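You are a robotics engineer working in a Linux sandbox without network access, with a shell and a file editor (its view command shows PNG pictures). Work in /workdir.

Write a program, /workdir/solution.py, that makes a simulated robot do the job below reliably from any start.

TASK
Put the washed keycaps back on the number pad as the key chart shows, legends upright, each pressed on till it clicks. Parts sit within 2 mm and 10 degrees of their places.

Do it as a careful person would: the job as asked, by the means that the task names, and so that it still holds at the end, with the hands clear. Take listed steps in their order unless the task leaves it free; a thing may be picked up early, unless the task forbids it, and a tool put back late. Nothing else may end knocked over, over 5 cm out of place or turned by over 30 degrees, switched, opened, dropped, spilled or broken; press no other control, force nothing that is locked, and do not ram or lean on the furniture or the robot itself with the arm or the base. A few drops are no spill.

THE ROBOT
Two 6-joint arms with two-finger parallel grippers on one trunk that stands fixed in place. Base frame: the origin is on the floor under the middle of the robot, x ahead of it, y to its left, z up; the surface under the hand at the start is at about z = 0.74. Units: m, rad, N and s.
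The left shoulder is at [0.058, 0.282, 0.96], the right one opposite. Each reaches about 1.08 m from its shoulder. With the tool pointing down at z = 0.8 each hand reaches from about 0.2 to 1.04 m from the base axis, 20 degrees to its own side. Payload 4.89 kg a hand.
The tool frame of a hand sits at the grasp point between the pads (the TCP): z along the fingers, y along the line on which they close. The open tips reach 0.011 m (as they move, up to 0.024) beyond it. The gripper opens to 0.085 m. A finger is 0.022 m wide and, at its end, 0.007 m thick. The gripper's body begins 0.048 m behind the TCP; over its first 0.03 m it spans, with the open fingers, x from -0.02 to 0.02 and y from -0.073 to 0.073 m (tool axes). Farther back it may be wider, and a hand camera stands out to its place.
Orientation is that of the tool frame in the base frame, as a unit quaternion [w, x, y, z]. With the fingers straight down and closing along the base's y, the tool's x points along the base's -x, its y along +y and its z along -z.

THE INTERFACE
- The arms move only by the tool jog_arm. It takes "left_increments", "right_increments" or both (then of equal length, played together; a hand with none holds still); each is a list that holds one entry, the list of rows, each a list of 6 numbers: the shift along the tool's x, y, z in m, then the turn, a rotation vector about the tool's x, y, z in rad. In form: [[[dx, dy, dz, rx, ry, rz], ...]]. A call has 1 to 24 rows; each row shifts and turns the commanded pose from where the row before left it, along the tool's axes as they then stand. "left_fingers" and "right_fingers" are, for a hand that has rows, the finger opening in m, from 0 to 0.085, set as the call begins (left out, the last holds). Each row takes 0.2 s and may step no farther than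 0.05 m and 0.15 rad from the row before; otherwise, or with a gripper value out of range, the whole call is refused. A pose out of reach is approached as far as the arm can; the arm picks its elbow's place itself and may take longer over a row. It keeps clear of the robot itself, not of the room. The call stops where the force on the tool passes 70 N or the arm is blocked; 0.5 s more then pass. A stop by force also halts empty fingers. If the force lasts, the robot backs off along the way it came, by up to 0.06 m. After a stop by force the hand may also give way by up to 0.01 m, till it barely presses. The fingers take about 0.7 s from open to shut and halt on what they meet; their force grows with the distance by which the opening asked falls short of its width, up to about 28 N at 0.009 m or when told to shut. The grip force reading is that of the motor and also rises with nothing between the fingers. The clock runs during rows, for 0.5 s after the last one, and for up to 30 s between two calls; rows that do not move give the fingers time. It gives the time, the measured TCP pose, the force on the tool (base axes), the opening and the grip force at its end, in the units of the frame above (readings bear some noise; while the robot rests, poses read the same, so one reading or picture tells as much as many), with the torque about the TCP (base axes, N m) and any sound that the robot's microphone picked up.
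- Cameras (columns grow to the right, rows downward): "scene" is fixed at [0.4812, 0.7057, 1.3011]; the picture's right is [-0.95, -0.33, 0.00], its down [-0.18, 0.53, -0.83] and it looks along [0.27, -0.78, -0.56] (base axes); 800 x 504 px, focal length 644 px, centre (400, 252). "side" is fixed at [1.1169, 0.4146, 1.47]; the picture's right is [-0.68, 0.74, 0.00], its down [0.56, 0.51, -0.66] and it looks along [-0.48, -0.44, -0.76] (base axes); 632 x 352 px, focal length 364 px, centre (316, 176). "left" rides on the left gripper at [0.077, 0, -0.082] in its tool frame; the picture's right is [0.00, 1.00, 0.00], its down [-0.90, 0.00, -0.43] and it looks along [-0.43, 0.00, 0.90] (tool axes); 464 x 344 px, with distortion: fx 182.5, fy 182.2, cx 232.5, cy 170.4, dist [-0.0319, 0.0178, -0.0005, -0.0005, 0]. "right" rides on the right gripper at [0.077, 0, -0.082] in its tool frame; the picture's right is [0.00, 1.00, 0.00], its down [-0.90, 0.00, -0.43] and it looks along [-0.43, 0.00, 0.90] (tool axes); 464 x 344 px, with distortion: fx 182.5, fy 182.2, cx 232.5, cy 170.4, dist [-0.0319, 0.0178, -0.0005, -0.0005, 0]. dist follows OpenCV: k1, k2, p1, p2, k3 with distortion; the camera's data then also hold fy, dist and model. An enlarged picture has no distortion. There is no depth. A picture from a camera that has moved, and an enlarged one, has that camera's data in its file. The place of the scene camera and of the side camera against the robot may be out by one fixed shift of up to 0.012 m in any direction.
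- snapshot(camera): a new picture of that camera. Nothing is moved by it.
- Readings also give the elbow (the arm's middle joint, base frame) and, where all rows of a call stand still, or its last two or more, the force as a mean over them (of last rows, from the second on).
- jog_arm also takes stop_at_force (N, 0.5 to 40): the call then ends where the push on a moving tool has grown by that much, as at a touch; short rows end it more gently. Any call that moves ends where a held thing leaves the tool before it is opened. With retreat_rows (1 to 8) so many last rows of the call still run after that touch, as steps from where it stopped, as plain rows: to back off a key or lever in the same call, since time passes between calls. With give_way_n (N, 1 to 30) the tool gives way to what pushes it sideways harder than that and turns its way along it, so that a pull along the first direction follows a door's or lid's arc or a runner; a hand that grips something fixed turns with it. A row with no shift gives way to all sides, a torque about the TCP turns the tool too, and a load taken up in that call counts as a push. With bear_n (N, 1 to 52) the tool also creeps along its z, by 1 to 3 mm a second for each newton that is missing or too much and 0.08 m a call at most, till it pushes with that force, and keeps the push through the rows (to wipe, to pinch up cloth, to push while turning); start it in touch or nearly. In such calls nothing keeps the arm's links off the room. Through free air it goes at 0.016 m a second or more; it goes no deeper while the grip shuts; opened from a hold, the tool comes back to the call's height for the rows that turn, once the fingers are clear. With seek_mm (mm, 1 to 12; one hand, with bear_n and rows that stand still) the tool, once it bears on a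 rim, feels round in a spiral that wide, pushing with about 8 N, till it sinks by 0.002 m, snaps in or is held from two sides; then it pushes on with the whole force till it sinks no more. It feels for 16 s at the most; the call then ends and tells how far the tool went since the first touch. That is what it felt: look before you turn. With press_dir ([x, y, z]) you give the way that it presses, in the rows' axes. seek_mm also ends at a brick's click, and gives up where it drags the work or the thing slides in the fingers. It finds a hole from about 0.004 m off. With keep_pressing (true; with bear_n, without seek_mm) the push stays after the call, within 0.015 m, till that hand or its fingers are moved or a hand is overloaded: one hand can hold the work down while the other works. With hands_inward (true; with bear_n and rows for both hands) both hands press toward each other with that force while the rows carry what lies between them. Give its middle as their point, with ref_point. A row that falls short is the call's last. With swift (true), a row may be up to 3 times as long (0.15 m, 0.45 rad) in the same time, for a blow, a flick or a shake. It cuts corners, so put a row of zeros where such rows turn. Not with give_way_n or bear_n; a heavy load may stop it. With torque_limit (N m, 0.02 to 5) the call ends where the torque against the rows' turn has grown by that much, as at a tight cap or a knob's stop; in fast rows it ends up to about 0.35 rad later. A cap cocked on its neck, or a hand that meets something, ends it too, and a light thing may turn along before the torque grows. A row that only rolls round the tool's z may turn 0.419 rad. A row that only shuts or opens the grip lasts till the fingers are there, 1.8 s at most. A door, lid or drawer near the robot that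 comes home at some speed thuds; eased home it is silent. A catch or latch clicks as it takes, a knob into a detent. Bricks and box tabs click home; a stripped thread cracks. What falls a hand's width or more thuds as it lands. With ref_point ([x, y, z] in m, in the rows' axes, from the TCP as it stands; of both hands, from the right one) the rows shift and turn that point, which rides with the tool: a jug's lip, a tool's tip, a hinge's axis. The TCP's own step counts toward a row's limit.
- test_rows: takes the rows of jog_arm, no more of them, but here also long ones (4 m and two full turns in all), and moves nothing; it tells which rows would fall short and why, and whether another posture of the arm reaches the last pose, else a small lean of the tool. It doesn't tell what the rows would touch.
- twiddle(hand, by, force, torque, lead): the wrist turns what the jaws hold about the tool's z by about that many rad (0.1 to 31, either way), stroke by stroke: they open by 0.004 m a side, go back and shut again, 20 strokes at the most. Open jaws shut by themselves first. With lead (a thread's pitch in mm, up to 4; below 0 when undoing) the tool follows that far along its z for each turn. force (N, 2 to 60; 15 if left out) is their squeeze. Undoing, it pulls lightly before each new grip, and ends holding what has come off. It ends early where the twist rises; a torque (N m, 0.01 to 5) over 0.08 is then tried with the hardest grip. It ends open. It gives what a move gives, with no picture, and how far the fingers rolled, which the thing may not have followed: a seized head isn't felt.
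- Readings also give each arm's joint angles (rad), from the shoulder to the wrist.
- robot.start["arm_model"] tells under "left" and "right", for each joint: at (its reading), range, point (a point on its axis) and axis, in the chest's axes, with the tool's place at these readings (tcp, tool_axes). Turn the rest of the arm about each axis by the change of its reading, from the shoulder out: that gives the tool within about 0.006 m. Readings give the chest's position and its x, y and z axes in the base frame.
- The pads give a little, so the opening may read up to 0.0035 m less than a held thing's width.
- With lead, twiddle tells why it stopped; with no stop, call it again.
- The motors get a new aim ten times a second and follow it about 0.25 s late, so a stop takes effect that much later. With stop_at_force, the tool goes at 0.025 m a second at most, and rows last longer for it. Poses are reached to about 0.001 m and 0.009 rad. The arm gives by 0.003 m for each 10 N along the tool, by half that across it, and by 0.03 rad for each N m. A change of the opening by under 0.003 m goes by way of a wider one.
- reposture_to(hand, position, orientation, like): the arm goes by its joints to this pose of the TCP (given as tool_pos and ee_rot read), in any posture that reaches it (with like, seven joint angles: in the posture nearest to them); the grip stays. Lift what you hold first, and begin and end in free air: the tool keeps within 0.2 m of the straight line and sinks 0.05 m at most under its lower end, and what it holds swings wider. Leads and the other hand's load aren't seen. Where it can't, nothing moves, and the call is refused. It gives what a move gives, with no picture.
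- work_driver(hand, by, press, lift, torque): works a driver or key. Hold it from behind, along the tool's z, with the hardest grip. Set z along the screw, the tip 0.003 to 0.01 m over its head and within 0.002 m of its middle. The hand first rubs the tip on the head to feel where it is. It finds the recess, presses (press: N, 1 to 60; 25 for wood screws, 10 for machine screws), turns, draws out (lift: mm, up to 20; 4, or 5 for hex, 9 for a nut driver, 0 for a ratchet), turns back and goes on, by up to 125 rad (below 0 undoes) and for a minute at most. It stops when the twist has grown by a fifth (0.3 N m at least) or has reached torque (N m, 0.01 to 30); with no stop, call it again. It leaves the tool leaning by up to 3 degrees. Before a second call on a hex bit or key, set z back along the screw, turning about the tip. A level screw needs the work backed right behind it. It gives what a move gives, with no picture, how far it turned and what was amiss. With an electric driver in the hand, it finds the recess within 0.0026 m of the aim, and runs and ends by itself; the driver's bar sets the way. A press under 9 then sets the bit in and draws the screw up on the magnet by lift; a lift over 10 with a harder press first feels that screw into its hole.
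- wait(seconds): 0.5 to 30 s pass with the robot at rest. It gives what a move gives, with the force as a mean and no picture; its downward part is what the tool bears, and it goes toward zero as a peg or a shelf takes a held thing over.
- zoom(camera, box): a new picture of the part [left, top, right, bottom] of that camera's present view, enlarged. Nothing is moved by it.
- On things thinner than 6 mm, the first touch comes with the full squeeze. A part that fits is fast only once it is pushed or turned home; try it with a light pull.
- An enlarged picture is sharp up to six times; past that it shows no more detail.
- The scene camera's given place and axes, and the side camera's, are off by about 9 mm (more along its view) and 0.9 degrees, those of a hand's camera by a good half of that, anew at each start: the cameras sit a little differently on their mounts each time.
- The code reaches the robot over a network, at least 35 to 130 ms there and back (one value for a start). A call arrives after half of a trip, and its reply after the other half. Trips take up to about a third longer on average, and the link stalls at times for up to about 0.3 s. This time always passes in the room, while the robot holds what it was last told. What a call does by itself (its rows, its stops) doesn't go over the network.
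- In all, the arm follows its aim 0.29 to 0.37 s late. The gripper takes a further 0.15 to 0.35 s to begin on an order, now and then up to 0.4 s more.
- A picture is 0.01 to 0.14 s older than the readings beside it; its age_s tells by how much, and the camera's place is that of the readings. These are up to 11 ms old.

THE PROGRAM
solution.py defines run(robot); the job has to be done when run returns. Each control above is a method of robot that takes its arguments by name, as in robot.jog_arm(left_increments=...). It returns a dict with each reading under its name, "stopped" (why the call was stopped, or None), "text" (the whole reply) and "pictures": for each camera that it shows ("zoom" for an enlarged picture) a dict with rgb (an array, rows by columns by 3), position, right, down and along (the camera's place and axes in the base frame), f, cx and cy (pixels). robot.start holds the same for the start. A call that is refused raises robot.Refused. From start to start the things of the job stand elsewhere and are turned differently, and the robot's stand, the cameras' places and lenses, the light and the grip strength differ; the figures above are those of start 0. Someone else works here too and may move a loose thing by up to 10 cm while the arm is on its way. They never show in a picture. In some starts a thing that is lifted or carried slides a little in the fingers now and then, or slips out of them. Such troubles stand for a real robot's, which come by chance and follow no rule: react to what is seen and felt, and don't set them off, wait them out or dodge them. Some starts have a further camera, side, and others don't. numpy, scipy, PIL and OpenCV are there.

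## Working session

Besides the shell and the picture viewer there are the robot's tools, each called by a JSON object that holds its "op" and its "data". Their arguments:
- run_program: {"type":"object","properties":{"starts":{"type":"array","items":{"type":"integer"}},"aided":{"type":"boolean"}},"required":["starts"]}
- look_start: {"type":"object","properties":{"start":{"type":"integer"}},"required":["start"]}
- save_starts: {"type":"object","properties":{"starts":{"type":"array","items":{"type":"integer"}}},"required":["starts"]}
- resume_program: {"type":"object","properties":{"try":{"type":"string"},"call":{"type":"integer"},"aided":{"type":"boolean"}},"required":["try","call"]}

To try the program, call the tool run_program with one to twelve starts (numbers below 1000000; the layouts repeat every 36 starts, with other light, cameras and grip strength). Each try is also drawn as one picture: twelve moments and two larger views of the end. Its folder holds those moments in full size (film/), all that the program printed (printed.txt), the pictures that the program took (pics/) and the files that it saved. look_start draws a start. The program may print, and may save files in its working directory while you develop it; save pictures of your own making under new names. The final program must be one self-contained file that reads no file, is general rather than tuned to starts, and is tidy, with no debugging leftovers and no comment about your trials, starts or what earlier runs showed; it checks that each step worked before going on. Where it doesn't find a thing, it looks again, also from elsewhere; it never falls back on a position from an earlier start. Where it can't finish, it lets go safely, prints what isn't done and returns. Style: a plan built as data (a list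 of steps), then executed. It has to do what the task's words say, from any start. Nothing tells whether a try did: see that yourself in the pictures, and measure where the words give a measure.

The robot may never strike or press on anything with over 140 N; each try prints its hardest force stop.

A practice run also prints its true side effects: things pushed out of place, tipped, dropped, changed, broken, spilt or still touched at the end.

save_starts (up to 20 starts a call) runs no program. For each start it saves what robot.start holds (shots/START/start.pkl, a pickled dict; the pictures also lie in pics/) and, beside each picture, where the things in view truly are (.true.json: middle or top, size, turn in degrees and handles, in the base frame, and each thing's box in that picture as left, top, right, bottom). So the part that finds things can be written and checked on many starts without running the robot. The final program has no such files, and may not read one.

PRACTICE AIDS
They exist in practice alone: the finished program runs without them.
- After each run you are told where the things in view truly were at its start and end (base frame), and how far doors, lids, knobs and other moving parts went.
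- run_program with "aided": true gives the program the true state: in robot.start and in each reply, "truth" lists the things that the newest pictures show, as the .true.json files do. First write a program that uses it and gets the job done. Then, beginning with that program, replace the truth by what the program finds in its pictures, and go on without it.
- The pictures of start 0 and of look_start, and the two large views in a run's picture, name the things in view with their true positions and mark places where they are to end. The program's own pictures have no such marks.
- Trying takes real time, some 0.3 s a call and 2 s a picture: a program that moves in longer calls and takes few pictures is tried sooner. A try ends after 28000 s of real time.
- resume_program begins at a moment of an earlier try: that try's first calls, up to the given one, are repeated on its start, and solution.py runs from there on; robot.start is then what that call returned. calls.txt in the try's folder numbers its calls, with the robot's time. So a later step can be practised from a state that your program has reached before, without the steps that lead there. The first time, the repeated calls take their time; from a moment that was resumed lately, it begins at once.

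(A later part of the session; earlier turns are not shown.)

{"op": "run_program", "data": {"starts": [1,3,4], "aided": true}}

```text
start 1: the program ran to its end; ended at 1673 s after 875 calls; force stops 0; side effects: dp green lead a was pushed out of place; picture: runs/014_start1/film.png
truly, at the start (base frame, m): num lock keycap middle [0.752, -0.023, 0.746], turned -153.0 degrees; divide keycap middle [0.924, 0.017, 0.746], turned -56.0 degrees; times keycap middle [0.746, -0.074, 0.746], turned 158.0 degrees; minus keycap middle [0.956, 0.189, 0.746], turned -144.0 degrees; one keycap middle [0.797, -0.051, 0.746], turned -50.0 degrees; two keycap middle [0.756, 0.205, 0.746], turned 161.0 degrees; three keycap middle [0.706, 0.058, 0.746], turned 136.0 degrees; four keycap middle [0.654, -0.06, 0.746], turned 48.0 degrees; five keycap middle [0.721, 0.017, 0.746], turned -9.0 degrees; six keycap middle [0.734, 0.144, 0.746], turned 128.0 degrees; seven keycap middle [0.667, 0.047, 0.746], turned 91.0 degrees; eight keycap middle [0.637, -0.008, 0.746], turned 115.0 degrees; nine keycap middle [0.931, -0.058, 0.746], turned 53.0 degrees; plus keycap middle [0.856, -0.077, 0.746], turned -105.0 degrees; enter keycap middle [0.856, 0.172, 0.746], turned 152.0 degrees; zero keycap middle [0.868, -0.002, 0.746], turned -150.0 degrees
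truly, at the end (base frame, m): num lock keycap middle [0.771, -0.009, 0.748], turned 34.0 degrees; divide keycap middle [0.858, 0.1, 0.771], turned -89.0 degrees; times keycap middle [0.858, 0.08, 0.771], turned -90.0 degrees; minus keycap middle [0.858, 0.061, 0.771], turned -90.0 degrees; one keycap middle [0.801, 0.119, 0.771], turned -90.0 degrees; two keycap middle [0.801, 0.1, 0.771], turned -89.0 degrees; three keycap middle [0.801, 0.081, 0.771], turned -90.0 degrees; four keycap middle [0.82, 0.119, 0.771], turned -90.0 degrees; five keycap middle [0.82, 0.1, 0.771], turned -90.0 degrees; six keycap middle [0.82, 0.08, 0.771], turned -90.0 degrees; seven keycap middle [0.839, 0.119, 0.771], turned -90.0 degrees; eight keycap middle [0.839, 0.1, 0.771], turned -91.0 degrees; nine keycap middle [0.778, -0.01, 0.762], turned 32.0 degrees; plus keycap middle [0.83, 0.061, 0.771], turned -88.0 degrees; enter keycap middle [0.792, 0.061, 0.771], turned -90.0 degrees; zero keycap middle [0.782, 0.109, 0.771], turned -89.0 degrees
s far along as the tool got [ 0.7497 -0.0303  0.7763]
make_ready Num did not work: the fingers met something on their way down
   822 find_legend recover/sits_on_stem Num 0.23 shift [ 1.8 -4.3  0. ] yaw -2 w 0.0401 true-est [ -87.1 -127.6  -23. ] yaw 124 tilt 97
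   828 scan unread [[0.777, -0.011, 0.746], [0.751, -0.03, 0.746]]
   834 find_legend new/examine 9 0.92 shift [-2.1  0.5 -0. ] yaw 31 w 0.0398 true-est [ 0.9  0.9 16. ] yaw 32 tilt 14
   834 find_legend new/examine Num 0.58 shift [ 9.2  7.4 -0. ] yaw -149 w 0.0398 true-est [-6.1  1.9  2. ] yaw 34 tilt 97
   834 examine None rough [26. 14.] at [ 0.773 -0.007  0.746] lean 0 | true-est [ 4.9 -3.2 16. ] yaw -8 tilt 14
   836 find_legend grasp/confirm 9 0.11 shift [-3.6 -0.6 -0.2] yaw 9 w 0.0300 true-est [-1.2  1.2 16. ] yaw 1 tilt 14
take 9 did not work: the cap is no longer as it was seen
   839 find_legend recover/sits_on_stem 9 0.24 shift [-4.2  3.3 -0. ] yaw -8 w 0.0402 true-est [-61.1 -90.5  -9. ] yaw 122 tilt 14
   845 scan unread [[0.778, -0.01, 0.746], [0.752, -0.028, 0.746]]
   851 find_legend new/examine 9 0.91 shift [-1.8 -0.5  0. ] yaw 32 w 0.0400 true-est [ 0.5  0.2 16. ] yaw 32 tilt 14
   851 find_legend new/examine Num 0.58 shift [ 9.1  6.7 -0. ] yaw -149 w 0.0400 true-est [-6.5  1.2  2. ] yaw 34 tilt 97
   851 examine None rough [25. 14.] at [ 0.773 -0.007  0.746] lean 0 | true-est [ 5. -3. 16.] yaw -8 tilt 14
   853 find_legend grasp/confirm 9 0.27 shift [-2.5 -0.8  0. ] yaw 7 w 0.0300 true-est [-1.   1.3 16. ] yaw 0 tilt 14
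take 9 did not work: the cap is no longer as it was seen
   856 find_legend recover/sits_on_stem 9 0.29 shift [-4.2  3.2 -0. ] yaw -8 w 0.0398 true-est [-61.1 -90.5  -9. ] yaw 122 tilt 14
   862 scan unread [[0.777, -0.011, 0.746], [0.751, -0.029, 0.746]]
   868 find_legend new/examine 9 0.92 shift [-2.3  0.2 -0. ] yaw 31 w 0.0401 true-est [ 0.8  0.5 16. ] yaw 32 tilt 14
   868 find_legend new/examine Num 0.58 shift [9.  7.1 0. ] yaw -151 w 0.0401 true-est [-6.2  1.5  2. ] yaw 34 tilt 97
   868 examine None rough [26. 14.] at [ 0.773 -0.007  0.746] lean 0 | true-est [ 4.7 -2.5 16. ] yaw -4 tilt 14
   870 find_legend grasp/confirm 9 0.08 shift [ 1.6 -2.5 -0. ] yaw -9 w 0.0299 true-est [-1.4  1.2 16. ] yaw 1 tilt 14
take 9 did not work: the cap is no longer as it was seen
   873 find_legend recover/sits_on_stem 9 0.26 shift [-4.1  3.5 -0. ] yaw -8 w 0.0399 true-est [-61.1 -90.5  -9. ] yaw 122 tilt 14
Not done, these caps are not clicked on: Num, 9
real 2162 cpu 206

start 3: the program ran to its end; ended at 564 s after 339 calls; force stops 0; side effects: none; picture: runs/014_start3/film.png
truly, at the start (base frame, m): num lock keycap middle [0.533, 0.372, 0.746], turned -109.0 degrees; divide keycap middle [0.559, 0.579, 0.746], turned -156.0 degrees; times keycap middle [0.59, 0.401, 0.746], turned 95.0 degrees; minus keycap middle [0.661, 0.42, 0.746], turned 166.0 degrees; one keycap middle [0.552, 0.424, 0.746], turned 158.0 degrees; two keycap middle [0.684, 0.488, 0.746], turned 24.0 degrees; three keycap middle [0.456, 0.47, 0.746], turned -44.0 degrees; four keycap middle [0.682, 0.316, 0.746], turned 18.0 degrees; five keycap middle [0.786, 0.382, 0.746], turned -4.0 degrees; six keycap middle [0.417, 0.619, 0.746], turned 10.0 degrees; seven keycap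 middle [0.666, 0.629, 0.746], turned -110.0 degrees; eight keycap middle [0.627, 0.371, 0.746], turned 41.0 degrees; nine keycap middle [0.691, 0.363, 0.746], turned 171.0 degrees; plus keycap middle [0.73, 0.454, 0.746], turned 106.0 degrees; enter keycap middle [0.421, 0.499, 0.746], turned 110.0 degrees; zero keycap middle [0.49, 0.539, 0.746], turned 175.0 degrees
truly, at the end (base frame, m): num lock keycap middle [0.629, 0.585, 0.771], turned -45.0 degrees; divide keycap middle [0.643, 0.571, 0.771], turned -46.0 degrees; times keycap middle [0.656, 0.558, 0.771], turned -45.0 degrees; minus keycap middle [0.67, 0.544, 0.771], turned -45.0 degrees; one keycap middle [0.589, 0.544, 0.771], turned -45.0 degrees; two keycap middle [0.602, 0.531, 0.771], turned -45.0 degrees; three keycap middle [0.616, 0.517, 0.771], turned -45.0 degrees; four keycap middle [0.602, 0.558, 0.771], turned -45.0 degrees; five keycap middle [0.616, 0.544, 0.771], turned -45.0 degrees; six keycap middle [0.629, 0.531, 0.771], turned -45.0 degrees; seven keycap middle [0.616, 0.571, 0.771], turned -46.0 degrees; eight keycap middle [0.629, 0.558, 0.771], turned -45.0 degrees; nine keycap middle [0.643, 0.544, 0.771], turned -45.0 degrees; plus keycap middle [0.65, 0.524, 0.771], turned -45.0 degrees; enter keycap middle [0.623, 0.497, 0.771], turned -46.0 degrees; zero keycap middle [0.582, 0.524, 0.771], turned -45.0 degrees
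, 1.55), (180, 0.15)]
   116 grasp left cost 0.0 tilt 0.00 w 0.0155 held [-0.3  0.  -4.1] - at [0.661 0.419 0.746] lean 0 | true-est [ 0.1 -0.4  0. ] yaw -0 tilt 1
   131 grasp left cost 0.0 tilt 0.00 w 0.0156 held [-0.1  0.  -5. ] 7 at [0.667 0.629 0.746] lean 0 | true-est [0.2 0.3 0. ] yaw -0 tilt 0
   145 grasp left cost 0.0 tilt -0.00 w 0.0155 held [ 0.2  0.  -4.3] 8 at [0.627 0.371 0.746] lean 0 | true-est [ 0.  -0.5  0. ] yaw -1 tilt 0
   159 grasp left cost 0.0 tilt -0.00 w 0.0154 held [-0.1  0.  -4.1] 9 at [0.691 0.363 0.746] lean 0 | true-est [-0.4  0.5  0. ] yaw -1 tilt 0
   174 right_way_up 2 views, turned 0, [(-90, -0.61), (0, -0.08), (90, 0.48), (180, 0.0)]
   178 grasp left cost 0.0 tilt -0.00 w 0.0162 held [-0.1 -0.  -4.2] + at [0.73  0.454 0.746] lean 0 | true-est [0.2 0.  0. ] yaw 0 tilt 1
take 4 did not work: the fingers did not get the cap
   198 find_legend recover/sits_on_stem 4 0.35 shift [-2.5  4.4  0. ] yaw 9 w 0.0399 true-est [  87.8 -165.5  -25. ] yaw 59 tilt 0
   207 grasp left cost 0.0 tilt 0.00 w 0.0158 held [-0.7 -0.  -4.2] 4 at [0.69  0.392 0.746] lean 0 | true-est [-0.4  0.   0. ] yaw -0 tilt 0
   221 grasp left cost 0.0 tilt -0.00 w 0.0156 held [-0. -0. -4.] 5 at [0.786 0.382 0.746] lean 0 | true-est [-0.3 -0.   0. ] yaw 1 tilt 1
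   235 grasp left cost 0.0 tilt 0.00 w 0.0155 held [-0.1  0.  -4.9] 6 at [0.417 0.618 0.746] lean 0 | true-est [-0.1 -0.4  0. ] yaw 0 tilt 0
   249 grasp left cost 0.0 tilt -0.00 w 0.0155 held [ 0.   0.  -4.4] 1 at [0.552 0.424 0.746] lean 0 | true-est [ 0.3 -0.1  0. ] yaw -0 tilt 1
   256 find_legend put_on_stem/sits_on_stem 1 1.00 shift [-1.2 -0.4  0. ] yaw -0 w 0.0209 true-est [0.3 0.  1. ] yaw -0 tilt 0
   264 grasp left cost 0.3 tilt -0.00 w 0.0157 held [ 5.9  0.  -4.7] 2 at [0.683 0.487 0.746] lean 0 | true-est [-0.4  0.1  0. ] yaw 0 tilt 2
   279 grasp left cost 0.0 tilt -0.00 w 0.0155 held [-0.4 -0.  -4.8] 3 at [0.456 0.47  0.746] lean 0 | true-est [-0.1 -0.   0. ] yaw 1 tilt 1
   293 grasp left cost 0.1 tilt 0.07 w 0.0155 held [ 0.1 -0.  -4. ] Enter at [0.421 0.499 0.746] lean 0 | true-est [-0.9 -0.3  0. ] yaw 0 tilt 0
   309 right_way_up 2 views, turned 0, [(-90, -0.04), (0, -0.18), (90, -0.06), (180, 0.05)]
   313 grasp left cost 0.0 tilt 0.00 w 0.0154 held [ 0.   0.  -4.4] 0 at [0.49  0.538 0.746] lean 0 | true-est [0.1 0.6 0. ] yaw 1 tilt 1
   327 grasp left cost 0.0 tilt -0.00 w 0.0155 held [-0.2 -0.  -4.1] Del at [0.513 0.614 0.746] lean 0
All keycaps are clicked on.
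real 738 cpu 23

start 4: the program ran to its end; ended at 601 s after 355 calls; force stops 0; side effects: none; picture: runs/014_start4/film.png
truly, at the start (base frame, m): num lock keycap middle [0.766, -0.033, 0.746], turned 164.0 degrees; divide keycap middle [0.689, 0.304, 0.746], turned 128.0 degrees; times keycap middle [0.89, 0.002, 0.746], turned -162.0 degrees; minus keycap middle [0.843, 0.012, 0.746], turned 140.0 degrees; one keycap middle [0.822, 0.305, 0.746], turned 17.0 degrees; two keycap middle [0.748, 0.082, 0.746], turned -160.0 degrees; three keycap middle [0.672, 0.171, 0.746], turned -103.0 degrees; four keycap middle [0.795, 0.19, 0.746], turned 12.0 degrees; five keycap middle [0.984, 0.054, 0.746], turned -58.0 degrees; six keycap middle [0.831, -0.058, 0.746], turned 163.0 degrees; seven keycap middle [0.927, 0.195, 0.746], turned 175.0 degrees; eight keycap middle [0.837, 0.191, 0.746], turned -12.0 degrees; nine keycap middle [0.845, -0.186, 0.746], turned 30.0 degrees; plus keycap middle [0.883, 0.213, 0.746], turned 157.0 degrees; enter keycap middle [0.962, 0.313, 0.746], turned -10.0 degrees; zero keycap middle [0.721, 0.193, 0.746], turned -13.0 degrees
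truly, at the end (base frame, m): num lock keycap middle [0.909, 0.118, 0.771], turned -90.0 degrees; divide keycap middle [0.909, 0.099, 0.771], turned -89.0 degrees; times keycap middle [0.909, 0.08, 0.771], turned -90.0 degrees; minus keycap middle [0.909, 0.061, 0.771], turned -91.0 degrees; one keycap middle [0.851, 0.118, 0.771], turned -89.0 degrees; two keycap middle [0.851, 0.099, 0.771], turned -90.0 degrees; three keycap middle [0.851, 0.08, 0.771], turned -88.0 degrees; four keycap middle [0.87, 0.118, 0.771], turned -88.0 degrees; five keycap middle [0.87, 0.099, 0.771], turned -91.0 degrees; six keycap middle [0.871, 0.08, 0.771], turned -90.0 degrees; seven keycap middle [0.89, 0.118, 0.771], turned -90.0 degrees; eight keycap middle [0.89, 0.099, 0.771], turned -90.0 degrees; nine keycap middle [0.89, 0.08, 0.771], turned -90.0 degrees; plus keycap middle [0.88, 0.061, 0.771], turned -90.0 degrees; enter keycap middle [0.842, 0.061, 0.771], turned -89.0 degrees; zero keycap middle [0.832, 0.109, 0.771], turned -90.0 degrees
2  0. ] yaw 0 tilt 0
   164 grasp left cost 0.0 tilt 0.00 w 0.0156 held [-0.5  0.  -4.3] 8 at [0.837 0.191 0.746] lean 0 | true-est [-0.1  0.3  0. ] yaw 0 tilt 0
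   179 grasp right cost 1.0 tilt 0.24 w 0.0151 held [ 5.4 -0.  -1.3] 9 at [ 0.845 -0.185  0.746] lean 0 | true-est [-0.1  0.4  0. ] yaw 1 tilt 1
   195 right_way_up 2 views, turned -0, [(-90, -0.61), (0, -0.07), (90, 0.5), (180, 0.01)]
   199 grasp left cost 0.0 tilt -0.00 w 0.0340 held [-0.1 -0.  -3.8] + at [0.883 0.213 0.746] lean 0 | true-est [ 0.5 -0.5  0. ] yaw -0 tilt 0
   213 grasp left cost 0.0 tilt 0.00 w 0.0161 held [-0.1 -0.  -5.5] 4 at [0.795 0.191 0.746] lean 0 | true-est [-0.1  0.1  0. ] yaw -1 tilt 1
   219 find_legend put_on_stem/sits_on_stem 4 1.00 shift [-1.1  0.6 -0. ] yaw 3 w 0.0215 true-est [ 0.1 -0.7  1. ] yaw 2 tilt 0
   227 grasp left cost 2.9 tilt -0.38 w 0.0160 held [-6.6  0.  -3.7] 5 at [0.983 0.054 0.746] lean 0 | true-est [ 0.5 -0.   0. ] yaw -1 tilt 0
   231 release at [0.87  0.19  0.747] tilt -0.38
   240 grasp left cost 0.0 tilt 0.00 w 0.0156 held [-0.8 -0.  -4.7] 5 at [0.874 0.191 0.746] lean 0 | true-est [ 0.8 -0.   0. ] yaw -0 tilt 0
   254 grasp left cost 0.0 tilt 0.00 w 0.0153 held [ 0.3  0.  -4.3] 6 at [ 0.831 -0.058  0.746] lean 0 | true-est [ 0.4 -0.4  0. ] yaw 1 tilt 0
   268 grasp left cost 0.0 tilt -0.00 w 0.0155 held [-0.1  0.  -4.4] 1 at [0.822 0.305 0.746] lean 0 | true-est [-0.3  0.4  0. ] yaw 0 tilt 2
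   282 grasp left cost 0.0 tilt -0.00 w 0.0156 held [-0.1 -0.  -4.6] 2 at [0.748 0.083 0.746] lean 0 | true-est [-0.1  0.4  0. ] yaw 0 tilt 0
   296 grasp left cost 0.0 tilt 0.00 w 0.0157 held [-0.7  0.  -3.5] 3 at [0.672 0.17  0.746] lean 0 | true-est [ 0.7 -0.4  0. ] yaw -1 tilt 0
   302 find_legend put_on_stem/sits_on_stem 3 0.99 shift [-1.2 -0.  -0. ] yaw 3 w 0.0212 true-est [ 0.1 -0.5  1. ] yaw 2 tilt 0
   310 grasp left cost 0.4 tilt -0.00 w 0.0155 held [-0.   0.  -4.8] Enter at [0.962 0.313 0.746] lean 0 | true-est [-0.3 -0.3  0. ] yaw -0 tilt 0
   316 find_legend put_on_stem/sits_on_stem Enter 0.99 shift [-1.2  0.1  0. ] yaw 1 w 0.0218 true-est [ 0.6 -0.5  1. ] yaw 1 tilt 0
   324 right_way_up 2 views, turned -0, [(90, -0.01), (180, 0.04), (-90, -0.07), (0, -0.17)]
   328 grasp left cost 0.0 tilt 0.00 w 0.0156 held [ 0.1  0.  -4.7] 0 at [0.72  0.193 0.746] lean 0 | true-est [0.7 0.2 0. ] yaw 1 tilt 0
   342 grasp left cost 0.0 tilt -0.00 w 0.0153 held [ 0.3  0.  -3.8] Del at [0.925 0.255 0.746] lean 0
All keycaps are clicked on.
real 775 cpu 25
```

```bash
cd /workdir && cut -c1-230 runs/014_start1/printed.txt | head -150
```

```text
   21 fit_mount 9 views pad [0.82 0.09 0.74] miss 0.22
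   40 fit_mount 9 views pad [0.82 0.09 0.74] miss 0.23
   48 scan unread [[0.896, -0.248, 0.746], [0.896, -0.28, 0.746]]
   74 survey missing []
   78 grasp left cost 0.0 tilt 0.00 w 0.0152 held [ 0.1  0.  -3.9] Num at [ 0.752 -0.024  0.746] lean 0 | true-est [-0.5 -0.4  0. ] yaw 0 tilt 2
   >> call 79 104.2 stopped in row 16 (left hand): the held thing left the tool; the commanded pose is now the measured one [0.8496 0.1072 0.8244]
put_on_stem Num did not work: stopped in row 16 (left hand): the held thing left the tool; the commanded pose is now the measured one
   82 find_legend recover/sits_on_stem Num 0.24 shift [ 0.2 -3.5  0. ] yaw 3 w 0.0398 true-est [-114.1 -134.6  -23. ] yaw 29 tilt 97
   87 scan unread [[0.745, -0.017, 0.746]]
   93 find_legend new/examine Num 0.60 shift [23.3 21.2  0. ] yaw 78 w 0.0400 true-est [-0.6  0.6  2. ] yaw -61 tilt 97
   93 examine None rough [14. 19.] at [ 0.744 -0.016  0.746] lean 0 | true-est [-0.  -0.2  2. ] yaw -90 tilt 97
   96 grasp left cost 1.0 tilt -0.00 w 0.0118 held [ -0.6   0.  -10. ] None rough [14. 19.] at [ 0.743 -0.016  0.746] lean 0 | true-est [0.  0.4 3. ] yaw -90 tilt 91
   100 release at [ 0.77  -0.01   0.742] tilt 0.00
   105 scan unread [[0.771, -0.011, 0.746]]
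   111 find_legend new/examine Num 0.60 shift [ 0.9 -7.8 -0. ] yaw -31 w 0.0400 true-est [-0.8  0.8  2. ] yaw -30 tilt 97
   111 examine None rough [14. 19.] at [ 0.77  -0.011  0.746] lean 0 | true-est [0.2 0.7 2. ] yaw -90 tilt 97
   114 grasp left cost 1.0 tilt 0.00 w 0.0118 held [  0.9   0.  -10.6] None rough [14. 19.] at [ 0.77  -0.011  0.746] lean 0 | true-est [ 0.3 -0.2  3. ] yaw -90 tilt 90
   118 release at [ 0.77  -0.01   0.742] tilt 0.00
   123 scan unread [[0.769, -0.011, 0.746]]
   129 find_legend new/examine Num 0.60 shift [ 0.8 -8.1 -0. ] yaw -33 w 0.0402 true-est [-0.4 -0.3  2. ] yaw -30 tilt 97
   129 examine None rough [14. 19.] at [ 0.768 -0.011  0.746] lean 0 | true-est [ 0.7 -0.2  2. ] yaw -90 tilt 97
   132 grasp left cost 1.1 tilt -0.00 w 0.0173 held [ -0.9  -0.  -10.8] None rough [14. 19.] at [ 0.768 -0.01   0.746] lean 0 | true-est [-0.6 -0.6  3. ] yaw -96 tilt 96
   136 release at [ 0.77  -0.01   0.742] tilt 0.00
   141 scan unread [[0.773, -0.009, 0.746]]
   147 find_legend new/examine Num 0.61 shift [8.5 1.1 0. ] yaw -126 w 0.0404 true-est [-1.7 -0.2  2. ] yaw -126 tilt 97
   147 examine None rough [19. 14.] at [ 0.771 -0.009  0.746] lean 0 | true-est [-0.4  0.2  2. ] yaw 180 tilt 97
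   150 grasp left cost 1.0 tilt 0.00 w 0.0121 held [ 0.2  0.  -9.8] None rough [19. 14.] at [ 0.771 -0.009  0.746] lean 0 | true-est [-0.3  0.2  3. ] yaw 180 tilt 91
   154 release at [ 0.77  -0.01   0.742] tilt 0.00
   159 scan unread [[0.77, -0.011, 0.746]]
   165 find_legend new/examine Num 0.60 shift [ 0.9 -7.6  0. ] yaw -32 w 0.0402 true-est [-1.2  1.1  2. ] yaw -30 tilt 97
   165 examine None rough [14. 19.] at [ 0.769 -0.011  0.746] lean 0 | true-est [-0.2  0.7  2. ] yaw -91 tilt 97
   168 grasp left cost 1.1 tilt 0.00 w 0.0119 held [ -0.2   0.  -10.5] None rough [14. 19.] at [ 0.769 -0.012  0.746] lean 0 | true-est [ 3.8 -0.3  3. ] yaw -62 tilt 90
   172 release at [ 0.77  -0.01   0.742] tilt 0.00
   177 scan unread [[0.774, -0.013, 0.746]]
   183 find_legend new/examine Num 0.60 shift [ 1.6 -7.8  0. ] yaw -32 w 0.0399 true-est [-1.5  1.1  2. ] yaw -30 tilt 97
   183 examine None rough [14. 19.] at [ 0.773 -0.013  0.746] lean 0 | true-est [0.1 0.7 2. ] yaw -90 tilt 97
   186 grasp left cost 1.2 tilt -0.00 w 0.0202 held [  0.6   0.  -11. ] None rough [14. 19.] at [ 0.773 -0.013  0.746] lean 0 | true-est [-0.5 -0.3  3. ] yaw -89 tilt 94
   190 release at [ 0.77  -0.01   0.742] tilt 0.00
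make_ready Num did not work: the cap does not come to stand upright within reach
   193 find_legend recover/sits_on_stem Num 0.19 shift [ 1.8 -4.   0. ] yaw -1 w 0.0393 true-est [ -88.1 -128.6  -23. ] yaw 123 tilt 97
   198 scan unread [[0.771, -0.009, 0.746]]
   204 find_legend new/examine Num 0.61 shift [ 7.4  0.9 -0. ] yaw -143 w 0.0396 true-est [-1.3 -0.6  2. ] yaw 33 tilt 97
   204 examine None rough [19. 14.] at [ 0.77  -0.01   0.746] lean 0 | true-est [0.1 0.4 2. ] yaw -1 tilt 97
   207 scan unread [[0.772, -0.009, 0.746]]
   213 find_legend new/examine Num 0.62 shift [ 5.8  4.4 -0. ] yaw 34 w 0.0396 true-est [-1.5 -0.6  2. ] yaw 33 tilt 97
   213 examine None rough [19. 14.] at [ 0.77  -0.01   0.746] lean 0 | true-est [-0.2  0.1  2. ] yaw -1 tilt 97
   217 scan unread [[0.772, -0.009, 0.746]]
   223 find_legend new/examine Num 0.63 shift [4.9 5.4 0. ] yaw -143 w 0.0407 true-est [-1.6 -1.4  2. ] yaw 33 tilt 97
   223 examine None rough [19. 14.] at [ 0.77  -0.01   0.746] lean 0 | true-est [0.2 0.2 2. ] yaw -1 tilt 97
   231 scan unread [[0.896, -0.248, 0.746], [0.896, -0.28, 0.746]]
   237 find_legend new/examine Num 0.62 shift [16.6 10.3 -0. ] yaw 1 w 0.0402 true-est [-126.1  237.8    2. ] yaw 33 tilt 97
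   237 examine None rough [13. 12.] at [ 0.896 -0.247  0.746] lean 0 | true-est [-126.3  236.9    2. ] yaw 33 tilt 97
   240 grasp right cost 1.6 tilt 0.01 w 0.0139 held [  0.5  -0.  -10.6] None rough [13. 12.] at [ 0.896 -0.247  0.746] lean 0 | true-est [-126.3  236.5    2. ] yaw 33 tilt 97
   244 release at [ 0.71  -0.12   0.742] tilt 0.00
   253 scan unread [[0.863, -0.275, 0.746], [0.771, -0.009, 0.746], [0.715, -0.1, 0.746]]
   259 find_legend new/examine Num 0.62 shift [-5.  -4.3  0. ] yaw 54 w 0.0401 true-est [54.6 90.   2. ] yaw 33 tilt 97
   259 examine None rough [13. 13.] at [ 0.716 -0.099  0.746] lean 0 | true-est [54.3 89.2  2. ] yaw -22 tilt 97
   262 grasp right cost 0.9 tilt 0.00 w 0.0141 held [ -1.2   0.  -11.6] None rough [13. 13.] at [ 0.716 -0.099  0.746] lean 0 | true-est [54.  89.4  2. ] yaw -22 tilt 97
   266 release at [ 0.71  -0.11   0.742] tilt 0.00
   275 scan unread [[0.849, -0.272, 0.746], [0.771, -0.009, 0.746], [0.714, -0.097, 0.746]]
   281 find_legend new/examine Num 0.62 shift [23.  -5.9 -0.1] yaw -127 w 0.0395 true-est [55.7 87.4  2. ] yaw 33 tilt 97
   281 examine None rough [13. 13.] at [ 0.714 -0.097  0.746] lean 0 | true-est [56.1 86.5  2. ] yaw -18 tilt 97
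   284 grasp right cost 1.0 tilt -0.00 w 0.0141 held [ -0.2   0.  -11.4] None rough [13. 13.] at [ 0.714 -0.096  0.746] lean 0 | true-est [56.2 86.4  2. ] yaw -18 tilt 97
   288 release at [ 0.71  -0.11   0.742] tilt 0.00
   296 scan unread [[0.771, -0.009, 0.746], [0.721, -0.089, 0.746]]
   302 find_legend new/examine Num 0.58 shift [-18.5  12.5   0. ] yaw -112 w 0.0400 true-est [49.  79.5  2. ] yaw 33 tilt 97
   302 examine None rough [13. 13.] at [ 0.72  -0.089  0.746] lean 0 | true-est [49.8 79.5  2. ] yaw 4 tilt 97
   >> call 304 564.6 stopped in row 12 (right hand): the force on the tool changed by as much as was asked; the commanded pose now lies on the row's line, as far along as the tool got [ 0.7208 -0.0889  0.7761]
make_ready Num did not work: the fingers met something on their way down
   307 find_legend recover/sits_on_stem Num 0.28 shift [-0.8  3.6 -0.5] yaw 2 w 0.0398 true-est [ -88.1 -128.6  -23. ] yaw 123 tilt 97
   312 right_way_up 2 views, turned 180, [(90, 0.05), (180, 0.01), (-90, -0.05), (0, -0.01)]
   316 grasp right cost 0.6 tilt -0.24 w 0.0155 held [-0.6 -0.  -2.8] / at [0.924 0.018 0.746] lean 0 | true-est [0.1 0.1 0. ] yaw -0 tilt 0
   322 find_legend put_on_stem/sits_on_stem / 0.99 shift [-1.5 -0.2  0.4] yaw 1 w 0.0219 true-est [-0.1 -0.6  1. ] yaw 1 tilt 0
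   330 right_way_up 2 views, turned 0, [(-90, -0.47), (0, -0.0), (90, 0.55), (180, 0.03)]
   335 grasp left cost 0.1 tilt 0.00 w 0.0158 held [-0.5 -0.  -5.3] x at [ 0.746 -0.074  0.746] lean 0 | true-est [-0. -0.  0.] yaw -0 tilt 0
   349 right_way_up 2 views, turned 0, [(180, 0.09), (-90, -1.59), (90, 1.58), (0, -0.13)]
   353 grasp left cost 0.3 tilt -0.12 w 0.0155 held [-1.5 -0.  -3.9] - at [0.956 0.189 0.746] lean 0 | true-est [-0.6 -0.   0. ] yaw 0 tilt 1
   355 find_legend run/put_on_stem - 0.79 shift [-0.4 -0.2  0. ] yaw 1 w 0.0155 true-est [-0.2  0.2  0.7] yaw 0 tilt 1
   367 grasp left cost 0.0 tilt 0.00 w 0.0155 held [-0.5  0.  -4.1] 7 at [0.667 0.047 0.746] lean 0 | true-est [0.1 0.3 0. ] yaw 1 tilt 1
   383 grasp left cost 0.0 tilt -0.00 w 0.0157 held [ 0.1 -0.  -4.9] 8 at [ 0.638 -0.008  0.746] lean 0 | true-est [0.3 0.3 0. ] yaw 1 tilt 1
   399 grasp right cost 1.6 tilt -0.13 w 0.0164 held [-4.8  0.  -7.2] 9 at [ 0.931 -0.059  0.746] lean 0 | true-est [0.6 0.6 0. ] yaw 0 tilt 0
   >> call 401 748.2 stopped in row 16 (right hand): the force on the tool changed by as much as was asked; the commanded pose now lies on the row's line, as far along as the tool got [ 0.7679 -0.0125  0.7851]
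   403 release at [ 0.77  -0.01   0.745] tilt -0.13
   411 scan unread [[0.775, -0.01, 0.746], [0.722, -0.087, 0.746]]
   417 find_legend new/examine 9 0.90 shift [-1.4 -0.4 -0. ] yaw 30 w 0.0401 true-est [ 0.   0.4 16. ] yaw 30 tilt 14
   417 find_legend new/examine Num 0.58 shift [9.3 6.8 0. ] yaw -152 w 0.0401 true-est [-5.   0.4  2. ] yaw 33 tilt 97
   417 examine None rough [29. 20.] at [0.785 0.001 0.746] lean 0 | true-est [-10.4 -11.   16. ] yaw 10 tilt 14
   419 find_legend grasp/confirm 9 0.29 shift [1.9 0.9 0. ] yaw 0 w 0.0303 true-est [-1.1  1.3 16. ] yaw -0 tilt 14
take 9 did not work: the cap is no longer as it was seen
   422 find_legend recover/sits_on_stem 9 0.31 shift [ 4.9  0.5 -0. ] yaw -3 w 0.0399 true-est [-64.1 -90.5  -9. ] yaw 120 tilt 14
   428 scan unread [[0.775, -0.01, 0.746], [0.722, -0.088, 0.746]]
   434 find_legend new/examine 9 0.91 shift [-0.8 -0.6  0. ] yaw 30 w 0.0399 true-est [-0.4  0.4 16. ] yaw 30 tilt 14
   434 find_legend new/examine Num 0.59 shift [10.1  6.7 -0. ] yaw -151 w 0.0399 true-est [-5.4  0.4  2. ] yaw 33 tilt 97
   434 examine None rough [29. 20.] at [0.785 0.001 0.746] lean 0 | true-est [-10.2 -11.1  16. ] yaw 11 tilt 14
   436 find_legend grasp/confirm 9 0.11 shift [-0.1  3.3  0. ] yaw -9 w 0.0297 true-est [-1.   1.3 16. ] yaw -0 tilt 14
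take 9 did not work: the cap is no longer as it was seen
   439 find_legend recover/sits_on_stem 9 0.28 shift [ 4.9  0.6 -0. ] yaw -3 w 0.0398 true-est [-64.1 -90.5  -9. ] yaw 120 tilt 14
   445 scan unread [[0.775, -0.01, 0.746], [0.722, -0.088, 0.746]]
   451 find_legend new/examine 9 0.91 shift [-1.5 -0.2  0. ] yaw 29 w 0.0401 true-est [ 0.3  0.4 16. ] yaw 30 tilt 14
   451 find_legend new/examine Num 0.59 shift [ 9.3  7.  -0. ] yaw -152 w 0.0401 true-est [-4.7  0.4  2. ] yaw 33 tilt 97
   451 examine None rough [29. 19.] at [0.787 0.001 0.746] lean 0 | true-est [-11.9 -11.1  16. ] yaw 0 tilt 14
   453 find_legend grasp/confirm 9 0.27 shift [-3.2 -0.4  0. ] yaw 4 w 0.0298 true-est [-1.   1.2 16. ] yaw 1 tilt 14
take 9 did not work: the cap is no longer as it was seen
   456 find_legend recover/sits_on_stem 9 0.32 shift [5.  0.8 0. ] yaw -3 w 0.0398 true-est [-64.1 -90.5  -9. ] yaw 120 tilt 14
   461 right_way_up 2 views, turned 0, [(180, 0.03), (-90, -0.58), (90, 0.57), (0, -0.05)]
   465 grasp right cost 0.0 tilt -0.00 w 0.0345 held [-0.1 -0.  -4.8] + at [ 0.856 -0.077  0.746] lean 0 | true-est [ 0.2 -0.4  0. ] yaw -1 tilt 0
   480 grasp left cost 0.1 tilt -0.00 w 0.0156 held [ 0.8  0.  -4.3] 4 at [ 0.653 -0.061  0.746] lean 0 | true-est [-0.3 -0.1  0. ] yaw 0 tilt 0
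   496 grasp left cost 0.0 tilt 0.00 w 0.0158 held [ 0.5  0.  -4.6] 5 at [0.721 0.017 0.746] lean 0 | true-est [-0.5 -0.1  0. ] yaw -0 tilt 1
   511 grasp left cost 0.2 tilt -0.06 w 0.0153 held [-0.9  0.  -3.5] 6 at [0.733 0.143 0.746] lean 0 | true-est [-0.1 -0.1  0. ] yaw 0 tilt 0
   527 grasp right cost 0.5 tilt 0.06 w 0.0153 held [ 0.4 -0.  -3.7] 1 at [ 0.868 -0.037  0.746] lean 0 | true-est [ 0.5 -0.6  0. ] yaw 0 tilt 0
   543 grasp left cost 0.1 tilt -0.00 w 0.0158 held [-1.   0.  -4.7] 2 at [0.756 0.205 0.746] lean 0 | true-est [0.3 0.1 0. ] yaw 0 tilt 0
   549 find_legend put_on_stem/sits_on_stem 2 0.99 shift [-1.2 -0.1  0. ] yaw 1 w 0.0214 true-est [0.  0.5 1. ] yaw 1 tilt 0
   557 grasp left cost 0.0 tilt -0.00 w 0.0154 held [ 0.1  0.  -3.8] 3 at [0.706 0.058 0.746] lean 0 | true-est [-0.2  0.1  0. ] yaw 0 tilt 1
   571 grasp left cost 0.1 tilt -0.00 w 0.0157 held [-0.1 -0.  -4.4] Enter at [0.856 0.172 0.746] lean 0 | true-est [ 0.2 -0.2  0. ] yaw -0 tilt 1
   587 right_way_up 2 views, turned 180, [(180, 0.05), (-90, -0.08), (90, -0.03), (0, -0.18)]
   592 grasp right cost 0.1 tilt -0.00 w 0.0158 held [-0.5  0.  -5. ] 0 at [ 0.868 -0.003  0.746] lean 0 | true-est [-0.4 -0.3  0. ] yaw 0 tilt 0
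   607 grasp left cost 0.1 tilt 0.00 w 0.0156 held [-0.3  0.  -4.3] Del at [0.752 0.297 0.746] lean 0
   625 scan unread [[0.776, -0.008, 0.746], [0.723, -0.088, 0.746]]
   631 find_legend new/examine Num 0.55 shift [  4.3 -21.2  -0. ] yaw -65 w 0.0401 true-est [47.4 77.8  2. ] yaw 33 tilt 97
   631 examine None rough [13. 12.] at [ 0.722 -0.087  0.746] lean 0 | true-est [48.  77.4  2. ] yaw 6 tilt 97
   634 grasp right cost 1.0 tilt -0.00 w 0.0139 held [  0.6  -0.  -10.5] None rough [13. 12.] at [ 0.722 -0.087  0.746] lean 0 | true-est [47.9 77.4  2. ] yaw 6 tilt 97
   638 release at [ 0.72  -0.09   0.742] tilt 0.00
   646 scan unread [[0.776, -0.007, 0.746], [0.726, -0.071, 0.746]]
   652 find_legend new/examine Num 0.57 shift [  0.3 -23.6   0. ] yaw -51 w 0.0401 true-est [44.3 60.8  2. ] yaw 33 tilt 97
   652 examine None rough [13. 13.] at [ 0.725 -0.071  0.746] lean 0 | true-est [44.7 60.7  2. ] yaw -2 tilt 97
   >> call 654 1237.3 stopped in row 12 (right hand): the force on the tool changed by as much as was asked; the commanded pose now lies on the row's line, as far along as the tool got [ 0.7258 -0.0708  0.7761]
make_ready Num did not work: the fingers met something on their way down
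   657 find_legend recover/sits_on_stem Num 0.19 shift [-1.   2.9 -0.4] yaw 2 w 0.0401 true-est [ -88.1 -128.6  -23. ] yaw 123 tilt 97
   665 scan unread [[0.726, -0.07, 0.746]]
   671 find_legend new/examine Num 0.58 shift [  0.9 -23.1  -0.1] yaw -51 w 0.0398 true-est [43.7 60.4  2. ] yaw 33 tilt 97
   671 examine None rough [13. 13.] at [ 0.726 -0.07   0.746] lean 0 | true-est [44.3 59.9  2. ] yaw -2 tilt 97
   674 grasp right cost 1.0 tilt 0.00 w 0.0137 held [ 0.3 -0.  -9.8] None rough [13. 13.] at [ 0.726 -0.07   0.746] lean 0 | true-est [43.7 59.5  2. ] yaw -2 tilt 97
   678 release at [ 0.73  -0.07   0.742] tilt 0.00
   685 scan unread [[0.739, -0.053, 0.746]]
   691 find_legend new/examine Num 0.55 shift [  1.6 -22.1  -0. ] yaw 129 w 0.0397 true-est [30.7 42.9  2. ] yaw 33 tilt 97
   691 examine None rough [12. 13.] at [ 0.739 -0.053  0.746] lean 0 | true-est [30.7 42.7  2. ] yaw -2 tilt 97
   >> call 693 1325.5 stopped in row 12 (right hand): the force on the tool changed by as much as was asked; the commanded pose now lies on the row's line, as far along as the tool got [ 0.7391 -0.0537  0.7763]
make_ready Num did not work: the fingers met something on their way down
   696 find_legend recover/sits_on_stem Num 0.17 shift [ 4.4 -1.   0.1] yaw -15 w 0.0401 true-est [ -88.1 -128.6  -23. ] yaw 123 tilt 97
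   703 scan unread [[0.741, -0.053, 0.746]]
   709 find_legend new/examine Num 0.57 shift [  0.9 -23.6   0.1] yaw -47 w 0.0402 true-est [29.2 42.8  2. ] yaw 33 tilt 97
   709 examine None rough [12. 13.] at [ 0.74  -0.052  0.746] lean 0 | true-est [29.8 41.9  2. ] yaw -1 tilt 97
   712 grasp right cost 1.0 tilt -0.00 w 0.0141 held [-0.3  0.  -9.8] None rough [12. 13.] at [ 0.74  -0.052  0.746] lean 0 | true-est [30.  42.1  2. ] yaw -1 tilt 97
   716 release at [ 0.74  -0.05   0.742] tilt 0.00
   723 scan unread [[0.749, -0.03, 0.746]]
   729 find_legend new/examine Num 0.54 shift [  1.2 -24.2  -0. ] yaw -46 w 0.0399 true-est [21.2 19.9  2. ] yaw 33 tilt 97
   729 examine None rough [12. 13.] at [ 0.748 -0.03   0.746] lean 0 | true-est [21.9 19.7  2. ] yaw -3 tilt 97
   >> call 731 1414.7 stopped in row 12 (right hand): the force on the tool changed by as much as was asked; the commanded pose now lies on the row's line, as far along as the tool got [ 0.7494 -0.0299  0.7761]
make_ready Num did not work: the fingers met something on their way down
   734 find_legend recover/sits_on_stem Num 0.19 shift [-1.   3.2 -0.5] yaw 1 w 0.0399 true-est [ -88.1 -128.6  -23. ] yaw 123 tilt 97
```

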